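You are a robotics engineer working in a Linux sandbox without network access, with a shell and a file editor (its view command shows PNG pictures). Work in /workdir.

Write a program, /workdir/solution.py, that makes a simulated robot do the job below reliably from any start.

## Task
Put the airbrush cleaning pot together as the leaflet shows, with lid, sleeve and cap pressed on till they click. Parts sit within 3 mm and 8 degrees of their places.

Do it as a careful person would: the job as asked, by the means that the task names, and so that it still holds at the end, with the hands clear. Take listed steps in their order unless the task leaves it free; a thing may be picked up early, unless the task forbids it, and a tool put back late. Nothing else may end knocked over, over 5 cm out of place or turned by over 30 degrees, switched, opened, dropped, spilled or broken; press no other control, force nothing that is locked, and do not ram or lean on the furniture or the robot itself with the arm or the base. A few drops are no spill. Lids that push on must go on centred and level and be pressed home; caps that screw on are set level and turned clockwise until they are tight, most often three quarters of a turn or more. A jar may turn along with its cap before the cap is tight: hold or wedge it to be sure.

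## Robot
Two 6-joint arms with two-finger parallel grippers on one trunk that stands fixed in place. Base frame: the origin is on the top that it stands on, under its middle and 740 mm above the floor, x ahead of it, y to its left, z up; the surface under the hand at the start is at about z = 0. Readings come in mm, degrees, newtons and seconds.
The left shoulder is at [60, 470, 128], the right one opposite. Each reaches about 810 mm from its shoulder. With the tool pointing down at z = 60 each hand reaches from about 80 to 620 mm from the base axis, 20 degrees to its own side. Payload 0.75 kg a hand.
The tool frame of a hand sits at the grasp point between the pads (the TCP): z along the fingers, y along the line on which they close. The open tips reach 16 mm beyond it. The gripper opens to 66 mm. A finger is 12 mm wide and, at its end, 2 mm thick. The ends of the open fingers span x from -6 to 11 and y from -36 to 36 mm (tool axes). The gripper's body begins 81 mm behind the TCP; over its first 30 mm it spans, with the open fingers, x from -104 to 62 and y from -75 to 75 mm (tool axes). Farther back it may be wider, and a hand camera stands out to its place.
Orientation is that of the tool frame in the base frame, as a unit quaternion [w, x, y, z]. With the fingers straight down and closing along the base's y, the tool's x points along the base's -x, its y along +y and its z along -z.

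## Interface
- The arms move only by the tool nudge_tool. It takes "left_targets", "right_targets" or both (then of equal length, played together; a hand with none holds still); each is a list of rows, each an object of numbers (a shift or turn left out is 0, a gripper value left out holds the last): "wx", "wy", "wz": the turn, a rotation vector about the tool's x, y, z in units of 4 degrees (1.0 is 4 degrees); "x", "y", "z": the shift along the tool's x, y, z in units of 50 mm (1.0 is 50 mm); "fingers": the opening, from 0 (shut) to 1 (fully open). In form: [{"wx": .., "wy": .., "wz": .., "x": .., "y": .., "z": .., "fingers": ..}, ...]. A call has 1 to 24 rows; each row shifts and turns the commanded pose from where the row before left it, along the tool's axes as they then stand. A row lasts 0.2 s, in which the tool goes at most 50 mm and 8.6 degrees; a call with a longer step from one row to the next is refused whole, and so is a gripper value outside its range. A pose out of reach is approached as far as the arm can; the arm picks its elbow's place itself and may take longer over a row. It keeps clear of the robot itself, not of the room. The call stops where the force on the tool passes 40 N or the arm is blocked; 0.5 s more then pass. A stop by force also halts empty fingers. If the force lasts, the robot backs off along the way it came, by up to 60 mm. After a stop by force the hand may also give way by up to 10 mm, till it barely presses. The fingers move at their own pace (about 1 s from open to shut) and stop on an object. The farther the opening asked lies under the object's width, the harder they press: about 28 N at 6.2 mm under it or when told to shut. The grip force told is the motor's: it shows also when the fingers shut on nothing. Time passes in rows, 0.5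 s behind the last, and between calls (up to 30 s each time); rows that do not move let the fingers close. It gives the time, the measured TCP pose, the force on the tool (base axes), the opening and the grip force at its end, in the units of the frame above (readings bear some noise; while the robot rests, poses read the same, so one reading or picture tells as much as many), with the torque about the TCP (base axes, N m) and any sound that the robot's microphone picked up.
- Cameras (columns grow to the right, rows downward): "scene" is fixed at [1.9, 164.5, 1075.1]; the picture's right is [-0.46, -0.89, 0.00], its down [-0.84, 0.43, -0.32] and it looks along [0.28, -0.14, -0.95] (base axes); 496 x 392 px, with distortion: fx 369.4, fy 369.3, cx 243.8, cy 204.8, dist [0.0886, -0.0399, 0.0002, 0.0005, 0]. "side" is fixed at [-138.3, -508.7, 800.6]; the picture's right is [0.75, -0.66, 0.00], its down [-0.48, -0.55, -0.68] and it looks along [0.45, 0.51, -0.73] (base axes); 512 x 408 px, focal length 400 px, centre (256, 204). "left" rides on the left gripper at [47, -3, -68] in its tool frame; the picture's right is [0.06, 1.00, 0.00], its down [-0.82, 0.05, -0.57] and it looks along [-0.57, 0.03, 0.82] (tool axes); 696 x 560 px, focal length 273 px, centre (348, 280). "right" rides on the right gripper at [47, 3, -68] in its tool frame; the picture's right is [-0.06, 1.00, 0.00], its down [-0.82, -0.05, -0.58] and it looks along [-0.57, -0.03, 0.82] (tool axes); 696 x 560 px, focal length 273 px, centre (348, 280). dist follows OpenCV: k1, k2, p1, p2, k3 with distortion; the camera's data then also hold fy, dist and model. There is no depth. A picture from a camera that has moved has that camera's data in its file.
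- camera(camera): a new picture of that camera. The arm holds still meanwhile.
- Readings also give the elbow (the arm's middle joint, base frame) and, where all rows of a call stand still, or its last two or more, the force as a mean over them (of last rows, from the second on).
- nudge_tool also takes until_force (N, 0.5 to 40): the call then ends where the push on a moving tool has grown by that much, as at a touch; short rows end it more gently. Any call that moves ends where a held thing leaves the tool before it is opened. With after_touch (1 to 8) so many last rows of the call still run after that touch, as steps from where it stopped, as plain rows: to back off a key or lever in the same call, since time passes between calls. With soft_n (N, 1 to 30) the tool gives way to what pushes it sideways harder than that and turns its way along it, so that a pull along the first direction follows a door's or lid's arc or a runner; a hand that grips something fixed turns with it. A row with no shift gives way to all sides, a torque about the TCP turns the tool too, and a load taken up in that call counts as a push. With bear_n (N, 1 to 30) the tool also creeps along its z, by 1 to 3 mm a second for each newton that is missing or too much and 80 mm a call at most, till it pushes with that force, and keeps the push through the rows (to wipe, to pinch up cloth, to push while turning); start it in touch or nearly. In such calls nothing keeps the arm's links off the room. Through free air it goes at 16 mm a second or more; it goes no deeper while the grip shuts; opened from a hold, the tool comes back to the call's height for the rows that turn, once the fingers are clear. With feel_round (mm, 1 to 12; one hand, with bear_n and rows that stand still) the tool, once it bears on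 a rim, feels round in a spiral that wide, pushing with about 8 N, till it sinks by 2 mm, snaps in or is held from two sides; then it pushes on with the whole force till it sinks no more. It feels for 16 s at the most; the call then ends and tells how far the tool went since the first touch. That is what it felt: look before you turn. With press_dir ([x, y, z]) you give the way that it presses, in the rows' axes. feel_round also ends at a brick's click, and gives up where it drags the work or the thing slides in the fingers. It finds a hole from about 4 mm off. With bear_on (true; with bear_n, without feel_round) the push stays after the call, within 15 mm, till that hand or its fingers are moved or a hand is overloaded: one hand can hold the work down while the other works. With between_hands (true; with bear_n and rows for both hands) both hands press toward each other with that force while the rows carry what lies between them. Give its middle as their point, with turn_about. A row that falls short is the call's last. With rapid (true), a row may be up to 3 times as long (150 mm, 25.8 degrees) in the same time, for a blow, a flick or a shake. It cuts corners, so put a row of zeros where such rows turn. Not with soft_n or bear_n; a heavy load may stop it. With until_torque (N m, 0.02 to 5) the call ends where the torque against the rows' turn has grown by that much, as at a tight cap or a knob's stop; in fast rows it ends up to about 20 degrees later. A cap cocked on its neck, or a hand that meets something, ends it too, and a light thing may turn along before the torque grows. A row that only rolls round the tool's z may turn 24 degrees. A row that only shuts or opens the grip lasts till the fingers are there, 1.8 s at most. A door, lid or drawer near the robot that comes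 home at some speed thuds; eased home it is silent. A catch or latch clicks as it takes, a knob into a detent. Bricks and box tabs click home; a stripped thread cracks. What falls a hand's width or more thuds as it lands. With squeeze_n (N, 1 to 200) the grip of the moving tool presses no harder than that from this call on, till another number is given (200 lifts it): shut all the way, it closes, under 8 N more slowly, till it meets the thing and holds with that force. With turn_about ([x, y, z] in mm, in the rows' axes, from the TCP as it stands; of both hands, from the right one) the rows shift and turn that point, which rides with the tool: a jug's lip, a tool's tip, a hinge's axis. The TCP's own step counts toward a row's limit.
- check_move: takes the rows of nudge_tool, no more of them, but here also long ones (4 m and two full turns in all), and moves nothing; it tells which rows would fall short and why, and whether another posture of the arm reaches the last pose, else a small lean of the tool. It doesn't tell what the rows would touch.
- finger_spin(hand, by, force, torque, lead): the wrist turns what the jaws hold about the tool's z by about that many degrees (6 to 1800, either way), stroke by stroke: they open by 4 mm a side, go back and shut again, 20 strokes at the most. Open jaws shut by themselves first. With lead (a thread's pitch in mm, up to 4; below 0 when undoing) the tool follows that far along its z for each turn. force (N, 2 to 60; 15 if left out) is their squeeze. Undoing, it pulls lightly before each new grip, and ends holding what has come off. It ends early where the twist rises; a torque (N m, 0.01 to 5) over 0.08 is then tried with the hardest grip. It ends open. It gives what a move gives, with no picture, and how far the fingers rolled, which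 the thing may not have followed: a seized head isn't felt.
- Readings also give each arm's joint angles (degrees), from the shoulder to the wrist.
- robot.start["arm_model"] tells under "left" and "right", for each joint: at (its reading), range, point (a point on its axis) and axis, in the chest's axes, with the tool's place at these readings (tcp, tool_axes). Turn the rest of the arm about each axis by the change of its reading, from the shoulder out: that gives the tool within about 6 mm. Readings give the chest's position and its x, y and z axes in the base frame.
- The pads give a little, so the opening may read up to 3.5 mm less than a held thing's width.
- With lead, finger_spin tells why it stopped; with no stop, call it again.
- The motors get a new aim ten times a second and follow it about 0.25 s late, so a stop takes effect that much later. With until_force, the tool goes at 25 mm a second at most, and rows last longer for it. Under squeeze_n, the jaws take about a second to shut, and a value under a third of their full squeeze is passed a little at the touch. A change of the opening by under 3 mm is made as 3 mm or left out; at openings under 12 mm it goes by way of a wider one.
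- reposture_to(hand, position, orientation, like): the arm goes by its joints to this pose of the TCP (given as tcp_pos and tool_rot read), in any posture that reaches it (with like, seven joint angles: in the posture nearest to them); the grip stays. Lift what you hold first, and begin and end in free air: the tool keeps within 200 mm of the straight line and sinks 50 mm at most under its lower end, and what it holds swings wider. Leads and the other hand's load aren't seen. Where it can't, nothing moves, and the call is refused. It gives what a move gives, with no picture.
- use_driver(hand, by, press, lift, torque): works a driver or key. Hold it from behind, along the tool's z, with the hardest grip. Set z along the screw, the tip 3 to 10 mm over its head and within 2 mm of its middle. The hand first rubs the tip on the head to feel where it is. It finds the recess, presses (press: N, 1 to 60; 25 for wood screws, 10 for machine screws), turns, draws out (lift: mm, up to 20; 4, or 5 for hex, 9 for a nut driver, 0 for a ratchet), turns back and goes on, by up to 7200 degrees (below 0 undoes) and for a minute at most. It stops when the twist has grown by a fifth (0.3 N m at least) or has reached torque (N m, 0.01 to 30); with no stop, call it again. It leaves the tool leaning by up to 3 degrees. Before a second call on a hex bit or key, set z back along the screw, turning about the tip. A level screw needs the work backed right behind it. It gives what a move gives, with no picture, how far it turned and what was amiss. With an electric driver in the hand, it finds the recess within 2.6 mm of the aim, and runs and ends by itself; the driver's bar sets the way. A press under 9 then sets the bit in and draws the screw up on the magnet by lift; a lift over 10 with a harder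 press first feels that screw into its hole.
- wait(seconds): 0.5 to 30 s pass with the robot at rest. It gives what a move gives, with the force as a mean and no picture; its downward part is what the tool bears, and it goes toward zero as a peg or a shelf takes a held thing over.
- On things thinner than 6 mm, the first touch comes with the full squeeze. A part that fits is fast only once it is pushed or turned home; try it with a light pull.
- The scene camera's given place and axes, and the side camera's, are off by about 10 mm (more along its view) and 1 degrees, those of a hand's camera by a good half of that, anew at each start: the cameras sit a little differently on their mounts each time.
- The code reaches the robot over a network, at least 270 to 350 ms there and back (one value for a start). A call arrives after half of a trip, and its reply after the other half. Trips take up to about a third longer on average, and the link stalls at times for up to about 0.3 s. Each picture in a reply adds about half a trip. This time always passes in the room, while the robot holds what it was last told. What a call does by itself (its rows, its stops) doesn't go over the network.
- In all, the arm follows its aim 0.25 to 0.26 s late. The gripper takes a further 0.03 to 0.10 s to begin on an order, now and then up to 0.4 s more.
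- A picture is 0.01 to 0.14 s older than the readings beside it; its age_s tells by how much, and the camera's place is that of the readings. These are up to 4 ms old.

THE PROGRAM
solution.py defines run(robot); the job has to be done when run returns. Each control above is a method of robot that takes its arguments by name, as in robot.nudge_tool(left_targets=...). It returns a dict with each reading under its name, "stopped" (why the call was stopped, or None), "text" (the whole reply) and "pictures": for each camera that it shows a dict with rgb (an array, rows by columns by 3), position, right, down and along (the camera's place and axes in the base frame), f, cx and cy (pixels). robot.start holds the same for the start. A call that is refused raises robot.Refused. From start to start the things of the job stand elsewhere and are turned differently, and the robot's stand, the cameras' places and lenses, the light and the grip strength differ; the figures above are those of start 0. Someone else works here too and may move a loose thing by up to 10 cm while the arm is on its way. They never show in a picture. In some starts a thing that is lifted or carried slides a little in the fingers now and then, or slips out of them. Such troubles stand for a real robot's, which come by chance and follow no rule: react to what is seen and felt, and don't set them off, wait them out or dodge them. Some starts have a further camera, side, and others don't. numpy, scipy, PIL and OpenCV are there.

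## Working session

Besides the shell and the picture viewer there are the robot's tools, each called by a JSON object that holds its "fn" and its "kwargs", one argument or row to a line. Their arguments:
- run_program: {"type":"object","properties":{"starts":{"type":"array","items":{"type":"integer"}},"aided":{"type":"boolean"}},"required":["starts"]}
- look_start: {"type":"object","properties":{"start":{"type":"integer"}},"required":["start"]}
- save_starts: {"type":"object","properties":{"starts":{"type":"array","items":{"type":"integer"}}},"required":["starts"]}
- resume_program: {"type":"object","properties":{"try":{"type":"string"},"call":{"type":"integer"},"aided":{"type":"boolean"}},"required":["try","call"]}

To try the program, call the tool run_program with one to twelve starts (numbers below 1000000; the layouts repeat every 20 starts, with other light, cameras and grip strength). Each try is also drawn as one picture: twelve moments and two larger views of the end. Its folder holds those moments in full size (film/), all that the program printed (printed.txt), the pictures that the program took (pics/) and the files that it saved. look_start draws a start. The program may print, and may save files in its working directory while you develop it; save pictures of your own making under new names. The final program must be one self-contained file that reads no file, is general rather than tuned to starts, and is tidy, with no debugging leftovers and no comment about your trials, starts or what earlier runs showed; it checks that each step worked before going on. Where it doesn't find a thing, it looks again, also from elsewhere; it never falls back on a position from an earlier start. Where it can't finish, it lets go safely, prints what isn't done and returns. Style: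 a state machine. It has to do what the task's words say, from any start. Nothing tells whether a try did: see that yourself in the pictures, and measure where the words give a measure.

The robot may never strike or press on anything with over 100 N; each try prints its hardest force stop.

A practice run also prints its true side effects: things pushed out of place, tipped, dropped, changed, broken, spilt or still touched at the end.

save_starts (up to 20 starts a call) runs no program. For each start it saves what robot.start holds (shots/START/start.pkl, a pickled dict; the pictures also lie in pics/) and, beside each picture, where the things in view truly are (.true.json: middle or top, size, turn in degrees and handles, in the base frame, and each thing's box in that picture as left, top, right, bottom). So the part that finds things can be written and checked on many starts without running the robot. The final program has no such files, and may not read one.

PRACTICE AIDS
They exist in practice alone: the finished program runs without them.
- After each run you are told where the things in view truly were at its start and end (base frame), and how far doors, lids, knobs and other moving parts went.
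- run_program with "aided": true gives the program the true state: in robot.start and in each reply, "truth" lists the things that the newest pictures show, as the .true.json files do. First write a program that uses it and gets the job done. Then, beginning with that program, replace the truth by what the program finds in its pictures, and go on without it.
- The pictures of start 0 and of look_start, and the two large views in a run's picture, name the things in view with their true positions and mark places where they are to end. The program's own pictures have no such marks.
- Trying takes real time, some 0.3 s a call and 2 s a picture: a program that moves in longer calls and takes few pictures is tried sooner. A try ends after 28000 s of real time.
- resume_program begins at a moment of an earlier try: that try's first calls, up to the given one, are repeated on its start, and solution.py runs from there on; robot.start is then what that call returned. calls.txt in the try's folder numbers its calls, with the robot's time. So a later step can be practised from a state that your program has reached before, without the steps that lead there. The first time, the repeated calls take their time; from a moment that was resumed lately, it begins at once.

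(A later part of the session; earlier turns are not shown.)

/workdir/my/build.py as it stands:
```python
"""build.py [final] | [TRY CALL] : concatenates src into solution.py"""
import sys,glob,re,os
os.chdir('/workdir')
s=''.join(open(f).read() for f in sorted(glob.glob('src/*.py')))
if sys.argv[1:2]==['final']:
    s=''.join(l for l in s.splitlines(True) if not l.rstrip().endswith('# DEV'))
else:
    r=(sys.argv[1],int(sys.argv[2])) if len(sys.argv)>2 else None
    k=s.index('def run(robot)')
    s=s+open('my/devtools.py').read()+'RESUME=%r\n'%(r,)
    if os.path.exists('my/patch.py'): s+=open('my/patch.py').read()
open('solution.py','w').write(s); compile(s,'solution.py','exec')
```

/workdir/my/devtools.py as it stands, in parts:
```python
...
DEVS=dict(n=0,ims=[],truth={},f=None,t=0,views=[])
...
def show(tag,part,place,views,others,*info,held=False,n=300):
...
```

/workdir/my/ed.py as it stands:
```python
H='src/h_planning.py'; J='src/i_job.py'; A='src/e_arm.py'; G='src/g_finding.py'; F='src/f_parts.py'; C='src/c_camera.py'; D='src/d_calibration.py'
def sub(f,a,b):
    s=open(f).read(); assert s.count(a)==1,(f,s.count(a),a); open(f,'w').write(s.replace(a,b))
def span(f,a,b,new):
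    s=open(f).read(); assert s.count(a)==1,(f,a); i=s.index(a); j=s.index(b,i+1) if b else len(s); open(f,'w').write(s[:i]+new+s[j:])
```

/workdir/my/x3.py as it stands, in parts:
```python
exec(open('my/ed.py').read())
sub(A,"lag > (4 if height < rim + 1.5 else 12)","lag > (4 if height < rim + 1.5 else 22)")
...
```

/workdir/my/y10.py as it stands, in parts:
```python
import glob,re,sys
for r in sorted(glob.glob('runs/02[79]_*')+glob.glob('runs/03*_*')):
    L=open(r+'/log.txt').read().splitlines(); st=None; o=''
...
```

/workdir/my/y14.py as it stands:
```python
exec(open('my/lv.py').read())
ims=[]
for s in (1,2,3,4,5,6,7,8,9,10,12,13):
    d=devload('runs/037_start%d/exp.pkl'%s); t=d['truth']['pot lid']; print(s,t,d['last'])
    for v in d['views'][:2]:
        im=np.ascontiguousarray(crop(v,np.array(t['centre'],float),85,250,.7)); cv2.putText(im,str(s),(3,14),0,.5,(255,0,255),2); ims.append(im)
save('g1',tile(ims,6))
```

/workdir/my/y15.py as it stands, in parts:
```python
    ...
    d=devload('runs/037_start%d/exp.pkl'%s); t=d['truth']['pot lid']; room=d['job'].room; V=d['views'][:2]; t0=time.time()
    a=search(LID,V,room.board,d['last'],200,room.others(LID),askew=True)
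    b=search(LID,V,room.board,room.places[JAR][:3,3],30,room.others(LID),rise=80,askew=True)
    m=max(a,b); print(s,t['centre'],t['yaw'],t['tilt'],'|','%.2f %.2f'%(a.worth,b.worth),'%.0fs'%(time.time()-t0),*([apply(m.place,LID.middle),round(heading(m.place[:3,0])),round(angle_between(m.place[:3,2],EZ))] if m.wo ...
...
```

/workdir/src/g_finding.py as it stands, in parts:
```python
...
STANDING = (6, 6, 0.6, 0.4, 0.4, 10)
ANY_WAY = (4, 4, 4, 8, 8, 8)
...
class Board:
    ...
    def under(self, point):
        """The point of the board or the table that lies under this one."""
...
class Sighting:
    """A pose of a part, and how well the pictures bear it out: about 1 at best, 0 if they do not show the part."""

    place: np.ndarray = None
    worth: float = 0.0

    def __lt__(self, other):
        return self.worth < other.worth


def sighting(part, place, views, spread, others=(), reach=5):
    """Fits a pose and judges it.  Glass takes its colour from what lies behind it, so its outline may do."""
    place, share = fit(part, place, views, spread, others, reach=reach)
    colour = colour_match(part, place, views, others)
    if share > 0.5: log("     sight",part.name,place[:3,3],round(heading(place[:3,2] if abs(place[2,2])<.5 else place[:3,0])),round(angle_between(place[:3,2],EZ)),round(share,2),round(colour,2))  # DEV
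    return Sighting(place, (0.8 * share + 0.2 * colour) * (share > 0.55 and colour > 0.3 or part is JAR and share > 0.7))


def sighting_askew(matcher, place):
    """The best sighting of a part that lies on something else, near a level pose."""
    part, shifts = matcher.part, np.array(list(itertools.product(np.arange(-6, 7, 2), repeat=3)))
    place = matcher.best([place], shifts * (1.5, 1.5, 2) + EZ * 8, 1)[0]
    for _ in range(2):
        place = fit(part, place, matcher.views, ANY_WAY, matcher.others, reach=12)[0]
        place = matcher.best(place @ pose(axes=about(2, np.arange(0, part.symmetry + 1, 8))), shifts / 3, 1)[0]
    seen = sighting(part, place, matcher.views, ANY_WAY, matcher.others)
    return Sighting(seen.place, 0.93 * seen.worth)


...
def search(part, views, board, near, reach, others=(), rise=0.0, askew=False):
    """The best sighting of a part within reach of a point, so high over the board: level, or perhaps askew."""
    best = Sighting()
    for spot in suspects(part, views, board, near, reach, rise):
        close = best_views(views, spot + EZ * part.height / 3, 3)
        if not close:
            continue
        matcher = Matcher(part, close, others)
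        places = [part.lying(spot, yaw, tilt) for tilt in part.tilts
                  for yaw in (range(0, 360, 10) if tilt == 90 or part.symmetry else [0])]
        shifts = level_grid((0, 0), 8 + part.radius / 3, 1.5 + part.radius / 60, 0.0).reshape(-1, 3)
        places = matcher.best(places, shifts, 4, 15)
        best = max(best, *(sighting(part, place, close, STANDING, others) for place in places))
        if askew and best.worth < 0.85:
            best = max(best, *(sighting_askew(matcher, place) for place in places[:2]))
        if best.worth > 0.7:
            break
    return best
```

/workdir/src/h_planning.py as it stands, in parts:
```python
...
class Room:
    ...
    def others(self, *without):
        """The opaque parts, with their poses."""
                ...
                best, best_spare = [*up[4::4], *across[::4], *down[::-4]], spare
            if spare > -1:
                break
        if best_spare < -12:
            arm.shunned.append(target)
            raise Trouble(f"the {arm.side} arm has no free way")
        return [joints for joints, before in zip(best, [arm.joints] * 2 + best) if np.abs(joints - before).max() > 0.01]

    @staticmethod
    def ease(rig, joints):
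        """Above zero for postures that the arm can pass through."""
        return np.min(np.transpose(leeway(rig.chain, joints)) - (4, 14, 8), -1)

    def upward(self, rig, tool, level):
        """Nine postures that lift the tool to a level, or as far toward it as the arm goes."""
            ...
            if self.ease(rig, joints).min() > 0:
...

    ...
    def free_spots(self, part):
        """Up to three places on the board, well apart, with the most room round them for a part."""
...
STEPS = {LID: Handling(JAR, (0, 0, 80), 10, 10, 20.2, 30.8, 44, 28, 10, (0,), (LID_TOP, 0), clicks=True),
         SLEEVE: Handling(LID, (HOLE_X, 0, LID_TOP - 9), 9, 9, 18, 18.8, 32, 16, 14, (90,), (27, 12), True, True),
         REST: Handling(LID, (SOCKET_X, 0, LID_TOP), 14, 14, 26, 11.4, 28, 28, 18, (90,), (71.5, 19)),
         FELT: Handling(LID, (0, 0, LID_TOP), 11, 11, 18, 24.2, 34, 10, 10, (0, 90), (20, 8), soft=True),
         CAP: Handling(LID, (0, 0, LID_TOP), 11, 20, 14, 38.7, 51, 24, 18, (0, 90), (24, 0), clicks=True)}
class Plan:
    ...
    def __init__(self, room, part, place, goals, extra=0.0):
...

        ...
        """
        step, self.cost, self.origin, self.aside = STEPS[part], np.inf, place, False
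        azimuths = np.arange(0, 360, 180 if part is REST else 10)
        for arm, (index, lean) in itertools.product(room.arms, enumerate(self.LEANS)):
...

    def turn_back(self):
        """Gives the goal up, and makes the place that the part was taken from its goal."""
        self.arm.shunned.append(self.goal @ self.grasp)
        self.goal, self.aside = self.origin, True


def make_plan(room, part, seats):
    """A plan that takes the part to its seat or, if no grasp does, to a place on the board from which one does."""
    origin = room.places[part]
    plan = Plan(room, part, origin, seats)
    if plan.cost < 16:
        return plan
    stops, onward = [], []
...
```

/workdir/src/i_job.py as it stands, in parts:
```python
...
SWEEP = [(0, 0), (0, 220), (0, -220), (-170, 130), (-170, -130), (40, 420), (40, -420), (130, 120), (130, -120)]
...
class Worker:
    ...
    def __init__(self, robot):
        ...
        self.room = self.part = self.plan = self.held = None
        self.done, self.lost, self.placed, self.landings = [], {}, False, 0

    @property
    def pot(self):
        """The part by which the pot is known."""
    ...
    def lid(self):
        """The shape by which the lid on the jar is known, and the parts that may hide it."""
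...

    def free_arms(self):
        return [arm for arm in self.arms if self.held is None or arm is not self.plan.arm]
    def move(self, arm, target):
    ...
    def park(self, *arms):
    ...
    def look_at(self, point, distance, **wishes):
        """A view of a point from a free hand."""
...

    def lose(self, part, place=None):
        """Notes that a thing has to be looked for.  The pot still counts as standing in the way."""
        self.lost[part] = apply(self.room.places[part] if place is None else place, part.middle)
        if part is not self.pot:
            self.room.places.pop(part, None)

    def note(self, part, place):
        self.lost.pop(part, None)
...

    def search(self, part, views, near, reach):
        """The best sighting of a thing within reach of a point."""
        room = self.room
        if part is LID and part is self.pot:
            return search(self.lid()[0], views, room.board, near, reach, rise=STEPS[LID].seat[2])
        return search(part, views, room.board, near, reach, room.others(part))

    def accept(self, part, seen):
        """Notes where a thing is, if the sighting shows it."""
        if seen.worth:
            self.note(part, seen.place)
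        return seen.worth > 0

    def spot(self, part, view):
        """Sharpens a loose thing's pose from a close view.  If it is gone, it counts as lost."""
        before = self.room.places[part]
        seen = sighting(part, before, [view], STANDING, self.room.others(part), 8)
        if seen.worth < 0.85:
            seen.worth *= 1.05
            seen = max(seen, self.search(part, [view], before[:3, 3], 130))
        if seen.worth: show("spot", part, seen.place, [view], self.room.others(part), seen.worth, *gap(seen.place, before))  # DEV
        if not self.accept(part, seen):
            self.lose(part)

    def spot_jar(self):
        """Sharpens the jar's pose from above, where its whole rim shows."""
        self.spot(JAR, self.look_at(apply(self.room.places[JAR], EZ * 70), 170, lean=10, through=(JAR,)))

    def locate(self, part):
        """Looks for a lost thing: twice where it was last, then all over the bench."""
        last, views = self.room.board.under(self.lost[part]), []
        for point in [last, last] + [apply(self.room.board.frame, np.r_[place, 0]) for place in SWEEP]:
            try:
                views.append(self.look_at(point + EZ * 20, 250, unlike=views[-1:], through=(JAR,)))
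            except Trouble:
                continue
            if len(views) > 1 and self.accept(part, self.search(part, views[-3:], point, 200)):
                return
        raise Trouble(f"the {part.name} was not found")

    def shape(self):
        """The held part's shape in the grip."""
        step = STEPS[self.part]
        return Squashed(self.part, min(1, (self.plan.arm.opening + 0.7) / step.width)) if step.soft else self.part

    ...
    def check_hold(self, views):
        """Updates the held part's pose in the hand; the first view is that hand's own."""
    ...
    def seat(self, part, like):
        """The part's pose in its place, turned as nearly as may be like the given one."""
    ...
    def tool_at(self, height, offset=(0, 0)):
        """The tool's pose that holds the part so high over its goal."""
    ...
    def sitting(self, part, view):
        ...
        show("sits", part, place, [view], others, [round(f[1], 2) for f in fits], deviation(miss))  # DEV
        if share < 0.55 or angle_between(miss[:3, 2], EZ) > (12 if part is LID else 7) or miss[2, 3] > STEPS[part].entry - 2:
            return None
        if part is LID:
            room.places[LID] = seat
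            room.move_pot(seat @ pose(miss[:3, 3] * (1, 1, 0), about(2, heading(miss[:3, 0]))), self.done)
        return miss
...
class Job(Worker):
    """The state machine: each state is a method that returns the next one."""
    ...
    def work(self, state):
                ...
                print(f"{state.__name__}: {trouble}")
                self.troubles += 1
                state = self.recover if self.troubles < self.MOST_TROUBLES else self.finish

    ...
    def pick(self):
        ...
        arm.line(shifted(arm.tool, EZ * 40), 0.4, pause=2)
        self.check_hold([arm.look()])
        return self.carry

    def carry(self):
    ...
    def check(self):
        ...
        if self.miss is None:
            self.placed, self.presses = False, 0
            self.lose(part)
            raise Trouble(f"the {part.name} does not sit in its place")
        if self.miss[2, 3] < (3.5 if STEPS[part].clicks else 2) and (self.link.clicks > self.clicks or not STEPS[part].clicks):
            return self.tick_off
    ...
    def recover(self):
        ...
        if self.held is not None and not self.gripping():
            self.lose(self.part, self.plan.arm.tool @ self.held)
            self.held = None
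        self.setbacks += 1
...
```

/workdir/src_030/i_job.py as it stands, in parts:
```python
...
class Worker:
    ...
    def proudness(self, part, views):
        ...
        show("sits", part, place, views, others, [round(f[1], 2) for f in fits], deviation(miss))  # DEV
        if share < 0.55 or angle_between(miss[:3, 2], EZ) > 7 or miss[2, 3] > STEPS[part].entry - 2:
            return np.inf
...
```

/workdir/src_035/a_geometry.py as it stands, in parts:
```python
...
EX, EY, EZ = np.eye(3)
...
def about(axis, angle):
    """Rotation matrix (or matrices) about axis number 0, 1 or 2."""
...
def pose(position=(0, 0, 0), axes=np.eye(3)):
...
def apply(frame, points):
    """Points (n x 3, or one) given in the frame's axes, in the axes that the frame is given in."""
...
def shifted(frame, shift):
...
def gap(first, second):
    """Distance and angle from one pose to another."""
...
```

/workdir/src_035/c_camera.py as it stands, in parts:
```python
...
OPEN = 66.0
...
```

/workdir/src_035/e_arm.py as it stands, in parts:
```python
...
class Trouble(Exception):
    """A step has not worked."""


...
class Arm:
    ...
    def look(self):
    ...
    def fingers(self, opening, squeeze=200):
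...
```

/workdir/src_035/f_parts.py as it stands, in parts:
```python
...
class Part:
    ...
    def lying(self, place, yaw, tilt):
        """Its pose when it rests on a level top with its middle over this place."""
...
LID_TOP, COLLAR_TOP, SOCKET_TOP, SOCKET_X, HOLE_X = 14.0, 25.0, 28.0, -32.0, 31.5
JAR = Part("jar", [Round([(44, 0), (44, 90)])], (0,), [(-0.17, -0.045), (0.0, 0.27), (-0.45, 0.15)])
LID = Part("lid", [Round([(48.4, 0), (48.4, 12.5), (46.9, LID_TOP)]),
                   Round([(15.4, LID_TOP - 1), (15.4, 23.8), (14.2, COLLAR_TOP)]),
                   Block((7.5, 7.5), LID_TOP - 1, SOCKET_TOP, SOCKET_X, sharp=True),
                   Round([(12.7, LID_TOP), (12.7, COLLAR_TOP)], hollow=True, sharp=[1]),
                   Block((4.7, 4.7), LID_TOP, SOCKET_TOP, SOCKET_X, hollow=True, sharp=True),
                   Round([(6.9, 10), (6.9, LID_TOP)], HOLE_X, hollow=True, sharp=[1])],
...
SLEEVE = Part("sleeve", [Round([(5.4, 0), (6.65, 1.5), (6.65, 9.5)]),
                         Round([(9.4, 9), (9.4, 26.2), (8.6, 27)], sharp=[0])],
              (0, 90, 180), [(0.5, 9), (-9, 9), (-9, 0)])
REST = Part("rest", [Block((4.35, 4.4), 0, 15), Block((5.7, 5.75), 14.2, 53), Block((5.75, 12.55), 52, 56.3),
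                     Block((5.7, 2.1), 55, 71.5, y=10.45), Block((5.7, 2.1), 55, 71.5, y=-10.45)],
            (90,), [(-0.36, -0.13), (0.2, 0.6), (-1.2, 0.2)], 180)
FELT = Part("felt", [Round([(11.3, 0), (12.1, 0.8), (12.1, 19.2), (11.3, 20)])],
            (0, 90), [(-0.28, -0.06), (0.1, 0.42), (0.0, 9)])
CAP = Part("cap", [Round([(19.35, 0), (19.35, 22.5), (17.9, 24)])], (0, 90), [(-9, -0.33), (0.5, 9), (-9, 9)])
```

```bash
cd /workdir && python - <<'EOF'
exec(open('my/ed.py').read())
sub(G,'''    worth: float = 0.0

''','''    worth: float = 0.0
    askew: bool = False

''')
sub(G,'''    return Sighting(place, (0.8 * share + 0.2 * colour) * (share > 0.55 and colour > 0.3 or part is JAR and share > 0.7))
''','''    if spread is ANY_WAY:
        return Sighting(place, (0.75 * share + 0.18 * colour) * (share > 0.7 and colour > 0.3), True)
    return Sighting(place, (0.8 * share + 0.2 * colour) * (share > 0.55 and colour > 0.3 or part is JAR and share > 0.7))
''')
sub(G,'''    seen = sighting(part, place, matcher.views, ANY_WAY, matcher.others)
    return Sighting(seen.place, 0.93 * seen.worth)
''','''    return sighting(part, place, matcher.views, ANY_WAY, matcher.others)
''')
sub(G,'''for tilt in part.tilts
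                  for yaw in (range''','''for tilt in ({0, *part.tilts} if rise else part.tilts)
                  for yaw in (range''')
span(J,'''    def lose(self''','''    def note(self''','''    def lose(self, part, place=None):
        """Notes that a thing has to be looked for.  The pot still counts as standing in the way."""
        self.lost[part] = apply(self.room.places[part] if place is None else place, part.middle)
        if part is not self.pot:
            self.room.places.pop(part, None)

''')
span(J,'''    def search(self''','''    def spot_jar(self''','''    def search(self, part, views, near, reach):
        """The best sighting of a thing within reach of a point.  One that has fallen may lie askew, and on the pot."""
        room, rise = self.room, STEPS[LID].seat[2]
        if part is LID and part is self.pot:
            return search(self.lid()[0], views, room.board, near, reach, rise=rise)
        fallen = part in self.fallen
        rises = (0, rise + LID_TOP * (part is not LID)) if fallen else (0,)
        return max(search(part, views, room.board, near, reach, room.others(part), rise, fallen) for rise in rises)

    def accept(self, part, seen):
        """Notes where a thing is, if the sighting shows it."""
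        if seen.worth:
            self.note(part, seen.place)
        if seen.worth > 0.7 and not seen.askew:
            self.fallen.discard(part)
        return seen.worth > 0

    def spot(self, part, view):
        """Sharpens a loose thing's pose from a close view.  If it is gone, it counts as lost."""
        before = self.room.places[part]
        seen = sighting(part, before, [view], ANY_WAY if part in self.fallen else STANDING, self.room.others(part), 8)
        if seen.worth < 0.85:
            seen.worth *= 1.05
            seen = max(seen, self.search(part, [view], before[:3, 3], 130))
        if seen.worth: show("spot", part, seen.place, [view], self.room.others(part), seen.worth, *gap(seen.place, before))  # DEV
        if not self.accept(part, seen):
            self.lose(part)

''')
span(J,'''    def locate(self''','''    def shape(self''','''    def locate(self, part):
        """Looks for a lost thing: twice where it was last, then all over the bench."""
        self.park(*self.arms)
        last, views = self.room.board.under(self.lost[part]), []
        for point in [last, last] + [apply(self.room.board.frame, np.r_[place, 0]) for place in SWEEP]:
            try:
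                views.append(self.look_at(point + EZ * 20, 250, unlike=views[-1:], through=(JAR,)))
            except Trouble:
                continue
            if len(views) > 1 and self.accept(part, self.search(part, views[-3:], point, 200)) and part is JAR:
                self.spot_jar()
            if part not in self.lost:
                return
        raise Trouble(f"the {part.name} was not found", weight=4)

''')
sub(J,'''        self.done, self.lost, self.placed, self.landings = [], {}, False, 0
''','''        self.done, self.lost, self.fallen, self.placed, self.landings = [], {}, set(), False, 0
''')
sub(A,'''    """A step has not worked."""
''','''    """A step has not worked.  The weight tells how much of the program's patience that uses up."""

    def __init__(self, message, weight=1):
        super().__init__(message)
        self.weight = weight
''')
sub(J,"self.troubles += 1\n",'self.troubles += getattr(trouble, "weight", 1)\n')
sub(J,'''        if part is LID:
            self.spot_jar()
        for _ in range(4):''','''        if part is LID and not self.on_jar(room.places[LID]):
            self.spot_jar()
        for _ in range(4):''')
sub(J,'''        self.check_hold([arm.look()])
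        return self.carry
''','''        self.fallen.discard(part)
        if part is LID and self.on_jar(place):
            self.lose(JAR)
        self.check_hold([arm.look()])
        return self.find if JAR in self.lost else self.carry
''')
sub(J,'''    def free_arms(self):''','''    @staticmethod
    def on_jar(place):
        return place[2, 3] > JAR.height * 2 / 3

    def free_arms(self):''')
sub(J,'''            self.placed, self.presses = False, 0
            self.lose(part)
''','''            self.placed, self.presses = False, 0
            self.fallen.add(part)
            self.lose(part)
''')
sub(J,'''            self.lose(self.part, self.plan.arm.tool @ self.held)
''','''            self.fallen.add(self.part)
            self.lose(self.part, self.plan.arm.tool @ self.held)
''')
sub(J,"> (12 if part is LID else 7) or miss","> 7 or miss")
sub(H,'''        step, self.cost, self.origin, self.aside = STEPS[part], np.inf, place, False
''','''        self.room, self.part, self.origin, self.aside = room, part, place, False
        step, self.cost = STEPS[part], np.inf
''')
span(H,'''    def turn_back(self):''','''def make_plan''','''    def turn_back(self):
        """Gives the goal up for a free place on the board or, failing that, for the place that the part came from."""
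        room, part, step = self.room, self.part, STEPS[self.part]
        self.arm.shunned.append(self.goal @ self.grasp)
        choices = itertools.product(room.free_spots(part), range(0, 360, 30), step.stops, (0, 180))
        stops = [part.lying(spot, yaw, tilt) @ pose(axes=about(2, spin)) for spot, yaw, tilt, spin in choices]
        costs = room.costs(self.arm, np.array(stops + [self.origin]) @ self.grasp, step.opening, room.arms)
        costs[-1] = 30
        self.goal, self.aside = (stops + [self.origin])[costs.argmin()], True


''')
EOF
python - <<'EOF'
s=open('/workdir/my/y15.py').read().replace("room.places[JAR][:3,3],30,","d['last'],200,"); open('/workdir/my/y15.py','w').write(s)
EOF
python my/build.py; python my/y15.py
```

```text
1 [300.0, 39.0, 112.0] -89.0 8 | 0.00 0.89 25s [296.43  39.85 111.88] -90 8
2 [255.0, 11.0, 113.0] -87.0 13 | 0.00 0.88 24s [256.01  12.24 112.33] -87 13
3 [438.0, 23.0, 43.0] -80.0 127 | 0.00 0.00 23s
4 [205.0, 110.0, 24.0] 88.0 176 | 0.00 0.00 31s
5 [355.0, -190.0, 112.0] -90.0 8 | 0.00 0.87 12s [ 352.9  -192.76  110.87] -91 9
6 [376.0, -108.0, 24.0] 164.0 176 | 0.00 0.00 24s
7 [344.0, -54.0, 33.0] -79.0 9 | 0.79 0.00 23s [344.1  -49.79  32.63] -79 9
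8 [297.0, -175.0, 40.0] -93.0 0 | 0.83 0.00 21s [ 298.22 -175.08   39.81] -93 1
9 [222.0, 246.0, 32.0] -92.0 8 | 0.92 0.00 22s [220.06 247.    31.1 ] -92 7
10 [483.0, 0.0, 24.0] -89.0 176 | 0.00 0.00 19s
12 [395.0, -68.0, 37.0] -84.0 14 | 0.80 0.00 22s [395.52 -69.57  36.25] -84 13
13 [95.0, 7.0, 18.0] -179.0 159 | 0.00 0.00 34s
```

```bash
cd /workdir
cat > my/patch.py <<'EOF'
_S=int(os.getcwd().split('start')[-1]) if 'start' in os.getcwd() else 0
_SC={1:(LID,JAR,(3,0),36),2:(LID,JAR,(8,5),36),5:(LID,JAR,(-2,-2),20),7:(LID,FELT,(0,25),90),8:(LID,SLEEVE,(20,10),90),9:(LID,REST,(10,0),90),12:(LID,CAP,(0,5),130),
 14:(SLEEVE,JAR,(3,2),25),16:(FELT,JAR,(4,0),25),17:(CAP,JAR,(4,0),30),18:(REST,JAR,(2,1),25)}
_old=Job.aim
def _aim(self):
    if _S not in _SC or DEVS.get('dropped') or self.part is not _SC[_S][0]: return _old(self)
    DEVS['dropped']=1
    arm, room = self.plan.arm, self.room
    _,base,off,h=_SC[_S]
    t=self.tool_at(h,off)
    if base is not JAR:
        t=shifted(t,np.r_[apply(room.places[base],base.middle)[:2]-room.places[JAR][:2,3],-80])
    self.move(arm,t); arm.fingers(OPEN); raise Trouble('test drop')
Job.aim=_aim; _aim.__name__='aim'
EOF
python my/build.py && echo ok
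```

```text
ok
```

{"fn": "run_program", "kwargs": {
  "starts": [1,2,5,7,8,9,12,14,16,17,18,43],
  "aided": true
}}

```text
start 1: the program ran to its end; ended at 866 s after 522 calls; force stops 0; side effects: none; picture: runs/038_start1/film.png
truly, at the start (base frame, mm): glass jar middle [296.0, 39.0, 57.0], turned 96.0 degrees; forked rest middle [314.0, 278.0, 18.0], turned -163.0 degrees; felt filter middle [295.0, -64.0, 22.0], turned -163.0 degrees; pot lid middle [330.0, 167.0, 26.0], turned -90.0 degrees; rubber inlet sleeve middle [284.0, -222.0, 21.0], turned -74.0 degrees; filter cap middle [426.0, 76.0, 24.0], turned -41.0 degrees; work board middle [361.0, 18.0, 12.0], turned -90.0 degrees; cleaning pot leaflet middle [631.0, -25.0, 133.0], turned -92.0 degrees
truly, at the end (base frame, mm): glass jar middle [294.0, 44.0, 57.0], turned 96.0 degrees; forked rest middle [295.0, 76.0, 142.0], turned -93.0 degrees; felt filter middle [293.0, 44.0, 116.0], turned -158.0 degrees; pot lid middle [294.0, 44.0, 106.0], turned -92.0 degrees; rubber inlet sleeve middle [293.0, 12.0, 111.0], turned -136.0 degrees; filter cap middle [294.0, 44.0, 118.0], turned -96.0 degrees; display stand box middle [422.0, 674.0, 8.0], turned -92.0 degrees
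aim: test drop
the lid is in its place
the sleeve is in its place
the rest is in its place
the felt is in its place
pick: the fingers have missed the cap
the cap is in its place
the pot is put together

start 2: the program ran to its end; ended at 1006 s after 664 calls; force stops 0; side effects: none; picture: runs/038_start2/film.png
truly, at the start (base frame, mm): glass jar middle [334.0, 11.0, 57.0], turned -103.0 degrees; forked rest middle [207.0, 259.0, 18.0], turned -165.0 degrees; felt filter middle [348.0, -105.0, 22.0], turned -105.0 degrees; pot lid middle [210.0, 160.0, 26.0], turned -79.0 degrees; rubber inlet sleeve middle [170.0, -99.0, 21.0], turned -180.0 degrees; filter cap middle [307.0, 110.0, 24.0], turned 36.0 degrees; work board middle [254.0, -2.0, 12.0], turned -90.0 degrees; cleaning pot leaflet middle [521.0, 3.0, 133.0], turned -92.0 degrees
truly, at the end (base frame, mm): glass jar middle [336.0, 12.0, 57.0], turned -103.0 degrees; forked rest middle [337.0, 44.0, 142.0], turned -91.0 degrees; felt filter middle [336.0, 13.0, 116.0], turned -107.0 degrees; pot lid middle [336.0, 12.0, 106.0], turned -91.0 degrees; rubber inlet sleeve middle [336.0, -19.0, 111.0], turned 176.0 degrees; filter cap middle [336.0, 12.0, 118.0], turned 69.0 degrees; display stand box middle [322.0, 674.0, 8.0], turned -92.0 degrees
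aim: test drop
the lid is in its place
the sleeve is in its place
the rest is in its place
the felt is in its place
the cap is in its place
the pot is put together

start 5: the program ran to its end; ended at 853 s after 518 calls; force stops 0; side effects: none; picture: runs/038_start5/film.png
truly, at the start (base frame, mm): glass jar middle [356.0, -186.0, 57.0], turned 126.0 degrees; forked rest middle [208.0, 249.0, 18.0], turned -167.0 degrees; felt filter middle [334.0, -91.0, 22.0], turned -41.0 degrees; pot lid middle [189.0, 107.0, 26.0], turned -86.0 degrees; rubber inlet sleeve middle [183.0, -142.0, 26.0], turned -90.0 degrees; filter cap middle [320.0, 22.0, 24.0], turned -59.0 degrees; display stand box middle [322.0, 674.0, 8.0], turned -92.0 degrees
truly, at the end (base frame, mm): glass jar middle [360.0, -186.0, 57.0], turned 127.0 degrees; forked rest middle [360.0, -153.0, 142.0], turned -92.0 degrees; felt filter middle [361.0, -185.0, 116.0], turned -20.0 degrees; pot lid middle [360.0, -186.0, 106.0], turned -90.0 degrees; rubber inlet sleeve middle [360.0, -217.0, 111.0], turned -99.0 degrees; filter cap middle [360.0, -186.0, 118.0], turned -39.0 degrees; display stand box middle [322.0, 674.0, 8.0], turned -92.0 degrees
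aim: test drop
the lid is in its place
the sleeve is in its place
the rest is in its place
the felt is in its place
the cap is in its place
the pot is put together

start 7: the program ran to its end; ended at 824 s after 505 calls; force stops 0; side effects: none; picture: runs/038_start7/film.png
truly, at the start (base frame, mm): glass jar middle [191.0, -48.0, 57.0], turned 97.0 degrees; forked rest middle [177.0, 288.0, 18.0], turned -162.0 degrees; felt filter middle [344.0, -75.0, 22.0], turned 126.0 degrees; pot lid middle [291.0, 184.0, 26.0], turned -39.0 degrees; rubber inlet sleeve middle [183.0, -206.0, 21.0], turned -111.0 degrees; filter cap middle [326.0, 14.0, 24.0], turned 18.0 degrees; display stand box middle [322.0, 674.0, 8.0], turned -92.0 degrees
truly, at the end (base frame, mm): glass jar middle [193.0, -41.0, 57.0], turned 97.0 degrees; forked rest middle [191.0, -10.0, 142.0], turned -87.0 degrees; felt filter middle [194.0, -41.0, 116.0], turned 135.0 degrees; pot lid middle [193.0, -41.0, 106.0], turned -86.0 degrees; rubber inlet sleeve middle [195.0, -73.0, 111.0], turned -134.0 degrees; filter cap middle [193.0, -41.0, 118.0], turned -9.0 degrees; display stand box middle [322.0, 674.0, 8.0], turned -92.0 degrees
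aim: test drop
the lid is in its place
the sleeve is in its place
the rest is in its place
the felt is in its place
the cap is in its place
the pot is put together

start 8: the program ran to its end; ended at 744 s after 455 calls; force stops 0; side effects: none; picture: runs/038_start8/film.png
truly, at the start (base frame, mm): glass jar middle [326.0, 0.0, 57.0], turned -137.0 degrees; forked rest middle [310.0, 300.0, 18.0], turned -167.0 degrees; felt filter middle [359.0, -158.0, 22.0], turned -179.0 degrees; pot lid middle [409.0, 170.0, 26.0], turned -112.0 degrees; rubber inlet sleeve middle [305.0, -250.0, 21.0], turned 21.0 degrees; filter cap middle [305.0, -163.0, 24.0], turned -58.0 degrees; display stand box middle [422.0, 674.0, 8.0], turned -92.0 degrees; cleaning pot leaflet middle [615.0, -62.0, 133.0], turned -90.0 degrees
truly, at the end (base frame, mm): glass jar middle [409.0, -3.0, 57.0], turned -136.0 degrees; forked rest middle [411.0, 28.0, 142.0], turned -93.0 degrees; felt filter middle [410.0, -3.0, 116.0], turned 177.0 degrees; pot lid middle [409.0, -3.0, 106.0], turned -93.0 degrees; rubber inlet sleeve middle [407.0, -35.0, 111.0], turned 178.0 degrees; filter cap middle [409.0, -3.0, 118.0], turned -81.0 degrees; display stand box middle [422.0, 674.0, 8.0], turned -92.0 degrees
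aim: test drop
the lid is in its place
the sleeve is in its place
the rest is in its place
the felt is in its place
the cap is in its place
the pot is put together

start 9: the program ran to its end; ended at 771 s after 478 calls; force stops 0; side effects: none; picture: runs/038_start9/film.png
truly, at the start (base frame, mm): glass jar middle [294.0, -72.0, 57.0], turned 5.0 degrees; forked rest middle [211.0, 247.0, 18.0], turned -167.0 degrees; felt filter middle [208.0, 43.0, 22.0], turned -48.0 degrees; pot lid middle [273.0, 142.0, 26.0], turned 129.0 degrees; rubber inlet sleeve middle [327.0, -237.0, 21.0], turned -29.0 degrees; filter cap middle [198.0, -182.0, 24.0], turned 40.0 degrees; work board middle [251.0, -14.0, 12.0], turned -91.0 degrees; cleaning pot leaflet middle [523.0, 56.0, 133.0], turned -92.0 degrees
truly, at the end (base frame, mm): glass jar middle [297.0, -70.0, 57.0], turned 7.0 degrees; forked rest middle [297.0, -38.0, 142.0], turned -90.0 degrees; felt filter middle [297.0, -69.0, 116.0], turned -27.0 degrees; pot lid middle [297.0, -70.0, 106.0], turned -90.0 degrees; rubber inlet sleeve middle [297.0, -101.0, 111.0], turned -177.0 degrees; filter cap middle [297.0, -70.0, 118.0], turned 70.0 degrees; display stand box middle [322.0, 674.0, 8.0], turned -92.0 degrees
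aim: test drop
the lid is in its place
the sleeve is in its place
the rest is in its place
the felt is in its place
the cap is in its place
the pot is put together

start 12: the program ran to its end; ended at 827 s after 485 calls; force stops 0; side effects: none; picture: runs/038_start12/film.png
truly, at the start (base frame, mm): glass jar middle [278.0, -67.0, 57.0], turned 165.0 degrees; forked rest middle [211.0, 256.0, 18.0], turned -164.0 degrees; felt filter middle [281.0, -223.0, 22.0], turned 34.0 degrees; pot lid middle [288.0, 115.0, 26.0], turned 90.0 degrees; rubber inlet sleeve middle [178.0, 125.0, 21.0], turned 100.0 degrees; filter cap middle [369.0, -92.0, 24.0], turned -72.0 degrees; work board middle [261.0, -4.0, 12.0], turned -89.0 degrees; cleaning pot leaflet middle [532.0, -36.0, 133.0], turned -90.0 degrees
truly, at the end (base frame, mm): glass jar middle [277.0, -63.0, 57.0], turned 166.0 degrees; forked rest middle [277.0, -31.0, 142.0], turned -90.0 degrees; felt filter middle [277.0, -63.0, 116.0], turned 76.0 degrees; pot lid middle [277.0, -63.0, 106.0], turned -90.0 degrees; rubber inlet sleeve middle [277.0, -95.0, 111.0], turned 0.0 degrees; filter cap middle [277.0, -63.0, 118.0], turned -144.0 degrees
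aim: test drop
the lid is in its place
the sleeve is in its place
the rest is in its place
the felt is in its place
the cap is in its place
the pot is put together

start 14: the program ran to its end; ended at 761 s after 510 calls; force stops 0; side effects: none; picture: runs/038_start14/film.png
truly, at the start (base frame, mm): glass jar middle [317.0, -104.0, 57.0], turned 39.0 degrees; forked rest middle [253.0, 216.0, 18.0], turned -165.0 degrees; felt filter middle [328.0, 16.0, 22.0], turned 32.0 degrees; pot lid middle [268.0, 105.0, 26.0], turned -90.0 degrees; rubber inlet sleeve middle [221.0, -115.0, 21.0], turned -29.0 degrees; filter cap middle [391.0, -218.0, 24.0], turned -91.0 degrees; work board middle [298.0, -45.0, 12.0], turned -90.0 degrees; cleaning pot leaflet middle [563.0, 60.0, 133.0], turned -89.0 degrees
truly, at the end (base frame, mm): glass jar middle [316.0, -99.0, 57.0], turned 41.0 degrees; forked rest middle [315.0, -67.0, 142.0], turned -88.0 degrees; felt filter middle [316.0, -99.0, 116.0], turned 64.0 degrees; pot lid middle [316.0, -99.0, 106.0], turned -88.0 degrees; rubber inlet sleeve middle [317.0, -131.0, 111.0], turned 172.0 degrees; filter cap middle [316.0, -99.0, 118.0], turned -60.0 degrees; work board middle [298.0, -45.0, 12.0], turned -90.0 degrees
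the lid is in its place
aim: test drop
the sleeve is in its place
the rest is in its place
the felt is in its place
the cap is in its place
the pot is put together

start 16: the program ran to its end; ended at 732 s after 369 calls; force stops 0; side effects: none; picture: runs/038_start16/film.png
truly, at the start (base frame, mm): glass jar middle [340.0, -9.0, 57.0], turned 4.0 degrees; forked rest middle [221.0, 280.0, 18.0], turned -166.0 degrees; felt filter middle [201.0, -89.0, 22.0], turned -142.0 degrees; pot lid middle [309.0, 171.0, 26.0], turned -101.0 degrees; rubber inlet sleeve middle [211.0, -261.0, 21.0], turned 177.0 degrees; filter cap middle [304.0, -184.0, 24.0], turned -171.0 degrees; display stand box middle [322.0, 674.0, 8.0], turned -92.0 degrees
truly, at the end (base frame, mm): glass jar middle [301.0, 47.0, 57.0], turned 6.0 degrees; forked rest middle [302.0, 79.0, 142.0], turned -91.0 degrees; felt filter middle [300.0, 47.0, 121.0], turned 176.0 degrees; pot lid middle [301.0, 47.0, 106.0], turned -91.0 degrees; rubber inlet sleeve middle [301.0, 16.0, 111.0], turned -151.0 degrees; filter cap middle [304.0, -184.0, 24.0], turned -171.0 degrees; display stand box middle [322.0, 674.0, 8.0], turned -92.0 degrees
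aim: the right arm has no free way
the lid is in its place
the sleeve is in its place
the rest is in its place
aim: test drop
approach: no grasp takes the felt to its place
approach: no grasp takes the felt to its place
approach: no grasp takes the felt to its place
approach: no grasp takes the felt to its place
approach: no grasp takes the felt to its place
approach: no grasp takes the felt to its place
approach: no grasp takes the felt to its place
approach: no grasp takes the felt to its place
approach: no grasp takes the felt to its place
approach: no grasp takes the felt to its place
approach: no grasp takes the felt to its place
approach: no grasp takes the felt to its place
not done: felt, cap

start 17: the program ran to its end; ended at 808 s after 538 calls; force stops 0; side effects: none; picture: runs/038_start17/film.png
truly, at the start (base frame, mm): glass jar middle [443.0, -53.0, 57.0], turned 20.0 degrees; forked rest middle [292.0, 282.0, 18.0], turned -166.0 degrees; felt filter middle [424.0, -164.0, 22.0], turned 28.0 degrees; pot lid middle [351.0, 178.0, 26.0], turned -26.0 degrees; rubber inlet sleeve middle [368.0, -252.0, 21.0], turned 129.0 degrees; filter cap middle [338.0, -80.0, 24.0], turned -80.0 degrees; work board middle [339.0, 22.0, 12.0], turned -90.0 degrees; cleaning pot leaflet middle [620.0, 10.0, 133.0], turned -89.0 degrees
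truly, at the end (base frame, mm): glass jar middle [441.0, -54.0, 57.0], turned 22.0 degrees; forked rest middle [439.0, -22.0, 142.0], turned -87.0 degrees; felt filter middle [442.0, -54.0, 116.0], turned 34.0 degrees; pot lid middle [441.0, -54.0, 106.0], turned -86.0 degrees; rubber inlet sleeve middle [443.0, -85.0, 111.0], turned -174.0 degrees; filter cap middle [441.0, -54.0, 118.0], turned -65.0 degrees
the lid is in its place
the sleeve is in its place
the rest is in its place
the felt is in its place
aim: test drop
the cap is in its place
the pot is put together

start 18: the program ran to its end; ended at 518 s after 251 calls; force stops 0; side effects: none; picture: runs/038_start18/film.png
truly, at the start (base frame, mm): glass jar middle [433.0, -36.0, 57.0], turned 158.0 degrees; forked rest middle [316.0, 275.0, 18.0], turned -169.0 degrees; felt filter middle [408.0, -185.0, 22.0], turned -171.0 degrees; pot lid middle [356.0, 131.0, 26.0], turned -16.0 degrees; rubber inlet sleeve middle [272.0, -114.0, 26.0], turned -93.0 degrees; filter cap middle [322.0, -129.0, 24.0], turned 78.0 degrees; work board middle [348.0, 13.0, 12.0], turned -93.0 degrees; cleaning pot leaflet middle [627.0, -12.0, 133.0], turned -90.0 degrees
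truly, at the end (base frame, mm): glass jar middle [433.0, -36.0, 57.0], turned 158.0 degrees; forked rest middle [427.0, -42.0, 123.0], turned -117.0 degrees; felt filter middle [408.0, -185.0, 22.0], turned -171.0 degrees; pot lid middle [433.0, -36.0, 106.0], turned -98.0 degrees; rubber inlet sleeve middle [429.0, -67.0, 111.0], turned -98.0 degrees; filter cap middle [322.0, -129.0, 24.0], turned 78.0 degrees
the lid is in its place
the sleeve is in its place
aim: test drop
approach: no grasp takes the rest to its place
approach: no grasp takes the rest to its place
approach: no grasp takes the rest to its place
approach: no grasp takes the rest to its place
approach: no grasp takes the rest to its place
approach: no grasp takes the rest to its place
approach: no grasp takes the rest to its place
approach: no grasp takes the rest to its place
approach: no grasp takes the rest to its place
approach: no grasp takes the rest to its place
approach: no grasp takes the rest to its place
approach: no grasp takes the rest to its place
approach: no grasp takes the rest to its place
not done: rest, felt, cap

start 43: the program ran to its end; ended at 759 s after 474 calls; force stops 0; side effects: none; picture: runs/038_start43/film.png
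truly, at the start (base frame, mm): glass jar middle [348.0, 13.0, 57.0], turned 26.0 degrees; forked rest middle [203.0, 286.0, 18.0], turned -164.0 degrees; felt filter middle [235.0, 169.0, 22.0], turned 29.0 degrees; pot lid middle [208.0, 78.0, 26.0], turned 76.0 degrees; rubber inlet sleeve middle [220.0, -265.0, 21.0], turned -89.0 degrees; filter cap middle [325.0, -162.0, 24.0], turned -45.0 degrees; cleaning pot leaflet middle [528.0, -12.0, 133.0], turned -90.0 degrees; work board middle [255.0, 27.0, 12.0], turned -88.0 degrees
truly, at the end (base frame, mm): glass jar middle [350.0, 11.0, 57.0], turned 26.0 degrees; forked rest middle [348.0, 42.0, 142.0], turned -86.0 degrees; felt filter middle [351.0, 10.0, 116.0], turned 4.0 degrees; pot lid middle [350.0, 11.0, 106.0], turned -86.0 degrees; rubber inlet sleeve middle [353.0, -21.0, 111.0], turned -175.0 degrees; filter cap middle [350.0, 11.0, 118.0], turned -67.0 degrees
aim: the right arm has no free way
the lid is in its place
the sleeve is in its place
the rest is in its place
aim: the right arm has no free way
the felt is in its place
the cap is in its place
the pot is put together
```

```bash
cd /workdir && python my/sm.py 038 | uniq | cut -c1-170; sed -i "s/glob.glob('runs\/02\[79\]_\*')+glob.glob('runs\/03\*_\*')/glob.glob('runs\/%s_*'%sys.argv[2])/" my/y10.py; for p in lid sleeve rest felt cap; do echo $p; python my/y10.py $p 038 | cut -c1-230; done
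```

```text
038_start1 OK  ins  | pick l2 c2  | press  | check  
      call 20 {} None ['left hand out of reach, approached as far as the arm can: row 4 (row 4: joint 5 at its end (1 is at the shoulder); short by 13.0 mm and 0.0 degree
      TROUBLE Trouble('test drop')
      TROUBLE Trouble('the fingers have missed the cap')
038_start2 OK  ins s3  | pick l2  | press r1  | check  
      TROUBLE Trouble('test drop')
038_start5 OK  ins r4  | pick l2  | press  | check  
      TROUBLE Trouble('test drop')
038_start7 OK  ins  | pick l2  | press  | check  
      TROUBLE Trouble('test drop')
038_start8 OK  ins  | pick l2  | press  | check  
      TROUBLE Trouble('test drop')
038_start9 OK  ins r2  | pick l2  | press  | check  
      TROUBLE Trouble('test drop')
038_start12 OK  ins r2  | pick l2  | press  | check  
      call 62 {'squeeze_n': 200} None ['heard: thud']
      TROUBLE Trouble('test drop')
      call 65 {} None ['left hand out of reach, approached as far as the arm can: row 5 (row 5: the arm is stretched; short by 10.0 mm and 0.0 degrees)']
038_start14 OK  ins r2  | pick s2  | press  | check  
      TROUBLE Trouble('test drop')
038_start16 BAD [49.0, 54.0, 85.0, 64.0] ins r2  | pick  | press  | check  
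      TROUBLE Trouble('the right arm has no free way')
      TROUBLE Trouble('test drop')
      TROUBLE Trouble('no grasp takes the felt to its place')
038_start17 OK  ins c3  | pick c2  | press  | check  
      TROUBLE Trouble('test drop')
038_start18 BAD [49.0, 54.0, 66.0] ins  | pick  | press  | check  
      TROUBLE Trouble('test drop')
      TROUBLE Trouble('no grasp takes the rest to its place')
038_start43 OK  ins r2  | pick  | press  | check  
      TROUBLE Trouble('the right arm has no free way')
lid
038_1  | 1.9 => z1.9 t0.5
038_12  | 1.3 => z1.3 t0.5
038_14  | 1.5 => z1.4 t0.3
038_16  | 7.6 ^ ^ p3.0 l1.0 => z0.5 t0.4
038_17  | 8.7 ^ ^ p2.9 l1.0 => z0.6 t0.3
038_18  | 1.3 => z1.0 t0.5
038_2  | 1.2 => z1.2 t0.5
038_43  | 7.0 ^ p3.6 l1.6 => z1.6 t0.6
038_5  | 0.4 => z0.6 t0.2
038_7  | 1.1 => z1.3 t0.3
038_8  | 0.9 => z0.6 t0.6
038_9  | 1.8 => z1.1 t0.1
sleeve
038_1  | 0.9 => z1.7 t0.1
038_12  | 8.6 ^ ^ p2.1 l1.8 => z1.7 t0.1
038_14  | -0.1 => z0.4 t1.1
038_16  | 7.8 ^ ^ p2.1 l1.9 => z0.9 t0.4
038_17  | 1.5 => z2.1 t0.5
038_18  | 1.5 => z1.9 t1.3
038_2  | 9.4 | 9.7 | 7.9 ^ ^ ^ p5.6 l5.0 ^ ^ p3.9 => z1.4 t0.5
038_43  | 7.7 ^ p4.9 l1.4 => z2.2 t0.9
038_5  | -0.1 => z1.9 t0.9
038_7  | 8.0 ^ ^ ^ p1.0 l1.1 => z1.8 t0.6
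038_8  | 7.8 ^ p5.8 l1.8 => z2.2 t0.1
038_9  | 1.4 => z1.2 t1.0
rest
038_1  | 13.3 ^ ^ p9.2 l6.6 ^ p5.0 l0.7 => z1.4 t1.4
038_12  | 14.5 | 13.2 ^ p11.7 l8.8 ^ ^ p5.0 l2.8 => z1.2 t1.6
038_14  | 14.6 | 13.4 ^ p5.4 l4.1 ^ p0.8 l0.6 => z0.1 t0.0
038_16  | 14.3 | 0.9 => z1.9 t2.1
038_17  | 9.3 ^ p6.0 l1.6 => z0.1 t0.1
038_18 
038_2  | 12.9 ^ ^ p7.1 l0.9 => z2.6 t2.8
038_43  | 13.9 ^ ^ ^ ^ p13.4 | 1.7 => z0.9 t1.2
038_5  | 14.8 | 14.9 | 14.8 | 13.7 ^ p9.8 l3.6 ^ p1.9 l1.1 => z0.4 t0.3
038_7  | 12.9 ^ ^ ^ p2.7 l1.1 => z1.4 t1.9
038_8  | 0.8 => z0.5 t0.3
038_9  | 14.1 | 11.7 ^ p9.8 l6.8 ^ p4.2 l2.3 => z1.4 t2.2
felt
038_1  | 0.2 => z-0.1 t0.4
038_12  | 0.8 => z0.8 t0.6
038_14  | 5.8 ^ ^ p3.4 l0.1 => z-0.4 t0.3
038_16 
038_17  | 9.8 ^ p6.8 l0.9 => z0.1 t0.5
038_18 
038_2  | 10.9 ^ ^ p6.7 l2.7 => z1.1 t0.4
038_43  | 0.9 => z1.0 t0.4
038_5  | 1.1 => z0.7 t0.6
038_7  | 1.1 => z0.7 t0.4
038_8  | 0.6 => z1.0 t0.4
038_9  | 6.0 ^ p2.0 l0.0 => z0.9 t0.1
cap
038_1  | 1.5 => z1.5 t0.5
038_12  | 9.6 ^ p6.4 l2.0 => z1.9 t0.5
038_14  | 3.3 ^ ^ p1.4 l1.1 => z1.9 t0.3
038_16 
038_17  | 11.1 | 11.4 | 10.1 ^ p6.8 l2.5 => z1.6 t0.5
038_18 
038_2  | 0.5 => z1.3 t0.1
038_43  | 2.1 => z2.1 t0.4
038_5  | 1.4 => z1.7 t0.3
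038_7  | 1.3 => z1.5 t0.8
038_8  | 1.7 => z1.6 t0.2
038_9  | 7.2 ^ p5.3 l1.1 => z1.8 t1.0
```

```bash
cd /workdir && grep -B8 -A6 "missed the cap" runs/038_start1/log.txt | grep -v sight | cut -c1-200; grep -B4 -A5 "no free way" runs/038_start43/log.txt runs/038_start16/log.txt -h | cut -c1-200; grep -A22 "test drop" runs/038_start16/log.txt | cut -c1-160;  grep -A22 "test drop" runs/038_start18/log.txt | cut -c1-160
```

```text
== tick_off felt call 383 t 650.0
== find felt call 383 t 650.0
== approach cap call 383 t 650.0
plan cap left 0.94 False lean  0 bend 50 q4   -1 q5  76 q6   14 | lean  0 bend 60 q4   -2 q5  82 q6   22 |
   49 spot cap 0.96 0.22 0.02
== pick cap call 387 t 661.8
grip [-1.06  1.51 -3.95] 51.0 0.3 [-10.2  11.9  -0.4]
TROUBLE Trouble('the fingers have missed the cap') 
== recover cap call 398 t 675.2
== find cap call 401 t 680.4
== approach cap call 407 t 694.5
plan cap left 0.95 False lean  0 bend 50 q4   -1 q5  76 q6  -15 | lean  0 bend 60 q4   -2 q5  82 q6   22 |
== carry lid call 50 t 112.7
   3 held lid [np.float64(0.9)] [ 0.95 -0.79 -0.46 -1.32 -1.37  3.13] 30.1 31.1
== aim lid call 54 t 129.1
watch lean 50 bend 94 q4  -54 q5  44 q6   82 | 197.96
TROUBLE Trouble('the right arm has no free way') 
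== recover lid call 55 t 131.0
== find lid call 57 t 135.7
== carry lid call 57 t 135.7
   4 held lid [np.float64(0.93)] [ 0.95 -0.78 -0.45 -1.28 -1.39  3.18] 30.1 31.1
== aim lid call 59 t 137.5
--
   42 held felt [np.float64(0.98)] [-0.11 -0.05  0.59 -0.11  0.73  0.18] 16.4 8.4
   43 lid lid [np.float64(0.8), np.float64(0.8), np.float64(0.48)] [-0.34  0.03  0.44  0.13 -0.12 -1.29]
== aim felt call 329 t 541.1
watch lean 50 bend 92 q4  -52 q5  46 q6   79 | 197.96
TROUBLE Trouble('the right arm has no free way') 
== recover felt call 330 t 543.5
== find felt call 332 t 548.1
== carry felt call 332 t 548.1
   44 held felt [np.float64(0.98)] [-0.26 -0.05  0.7  -0.16  0.8   0.17] 16.4 7.5
   45 lid lid [np.float64(0.87)] [-0.16  0.08  0.01  0.06 -0.05 -0.01]
--
== carry lid call 48 t 102.1
   3 held lid [np.float64(0.91)] [ 0.01  0.04 -0.06  0.37 -0.26 -0.26] 30.4 26.3
== aim lid call 50 t 106.8
watch lean 50 bend 86 q4  -57 q5  50 q6   83 | 199.72
TROUBLE Trouble('the right arm has no free way') 
== recover lid call 51 t 108.4
== find lid call 53 t 113.1
== carry lid call 53 t 113.1
   4 held lid [np.float64(0.89)] [ 0.01  0.05 -0.07  0.39 -0.25 -0.36] 30.4 26.0
== aim lid call 55 t 115.0
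TROUBLE Trouble('test drop') 
== recover felt call 328 t 503.2
== find felt call 331 t 507.9
     sight felt [ 306.04 -103.81   24.15] 29 90 0.55 0.07
     sight felt [323.48 -94.01  24.14] -151 90 0.55 0.07
     sight felt [363.11 -61.94 113.06] -15 81 0.54 0.06
     sight felt [381.16 -71.37 113.08] 155 93 0.51 0.07
     sight felt [ 421.3  -124.73  127.43] 138 92 0.59 0.96
     sight felt [ 406.5  -111.39  126.66] -43 88 0.57 0.96
     sight felt [146.36  55.74 142.46] -157 101 0.56 0.0
     sight felt [128.35  47.94 138.68] 23 79 0.56 0.0
     sight felt [128.28  48.13 138.78] 20 83 0.59 0.0
     sight felt [146.74  55.52 142.91] -159 102 0.6 0.0
     sight felt [273.77 329.46  24.07] 59 90 0.76 1.0
     sight felt [284.04 346.62  24.07] -121 90 0.76 1.0
     sight felt [281.48 345.17  24.06] -108 90 0.69 0.97
     sight felt [275.32 326.14  24.06] 72 90 0.69 0.97
     sight felt [273.77 327.47  24.93] 59 91 0.76 1.0
     sight felt [284.09 344.58  24.68] -121 89 0.76 1.0
     sight felt [129.67  74.96 137.47] -114 97 0.67 0.0
     sight felt [121.57  56.81 135.09] 66 83 0.73 0.0
== approach felt call 340 t 539.7
plan felt left 5.04 False lean 48 bend120 q4  -43 q5  74 q6  -31 | lean 42 bend 96 q4  -46 q5  40 q6   71 |
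TROUBLE Trouble('test drop') 
== recover rest call 215 t 366.3
== find rest call 216 t 368.1
     sight rest [ 450.59 -118.98   17.82] -55 90 0.61 0.29
     sight rest [ 432.41 -152.47   17.76] 56 90 0.58 0.95
     sight rest [ 453.61 -110.97   22.64] -60 84 0.75 0.0
     sight rest [401.14  84.54 111.7 ] 120 90 0.55 0.48
     sight rest [351.77 135.91 111.81] -53 90 0.53 0.32
     sight rest [401.55  82.67 111.84] 120 90 0.58 0.49
     sight rest [351.5  122.04 112.38] 27 90 0.59 0.26
     sight rest [360.73 138.72 103.88] -61 83 0.82 0.11
     sight rest [ 318.62 -169.36  108.89] -162 97 0.55 1.0
     sight rest [ 338.53 -171.67  108.27] -179 89 0.57 0.97
     sight rest [ 340.55 -175.04  106.09] -19 95 0.59 0.97
== approach rest call 221 t 384.0
plan rest right 26.73 True lean 15 bend 77 q4    5 q5  50 q6  -23 | lean 15 bend 71 q4  -12 q5  56 q6   43 |
     sight rest [ 476.83 -122.37  105.08] 30 13 0.51 0.34
     sight rest [ 476.88 -122.35  105.06] -150 14 0.6 0.34
== find rest call 225 t 404.7
     sight rest [ 354.58 -329.94   13.42] 180 89 0.55 0.89
     sight rest [ 284.42 -199.8   112.76] -8 94 0.65 0.99
     sight rest [530.61  97.45   5.77] 100 90 0.54 1.0
     sight rest [539.05 111.63   5.8 ] 143 90 0.53 0.64
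```

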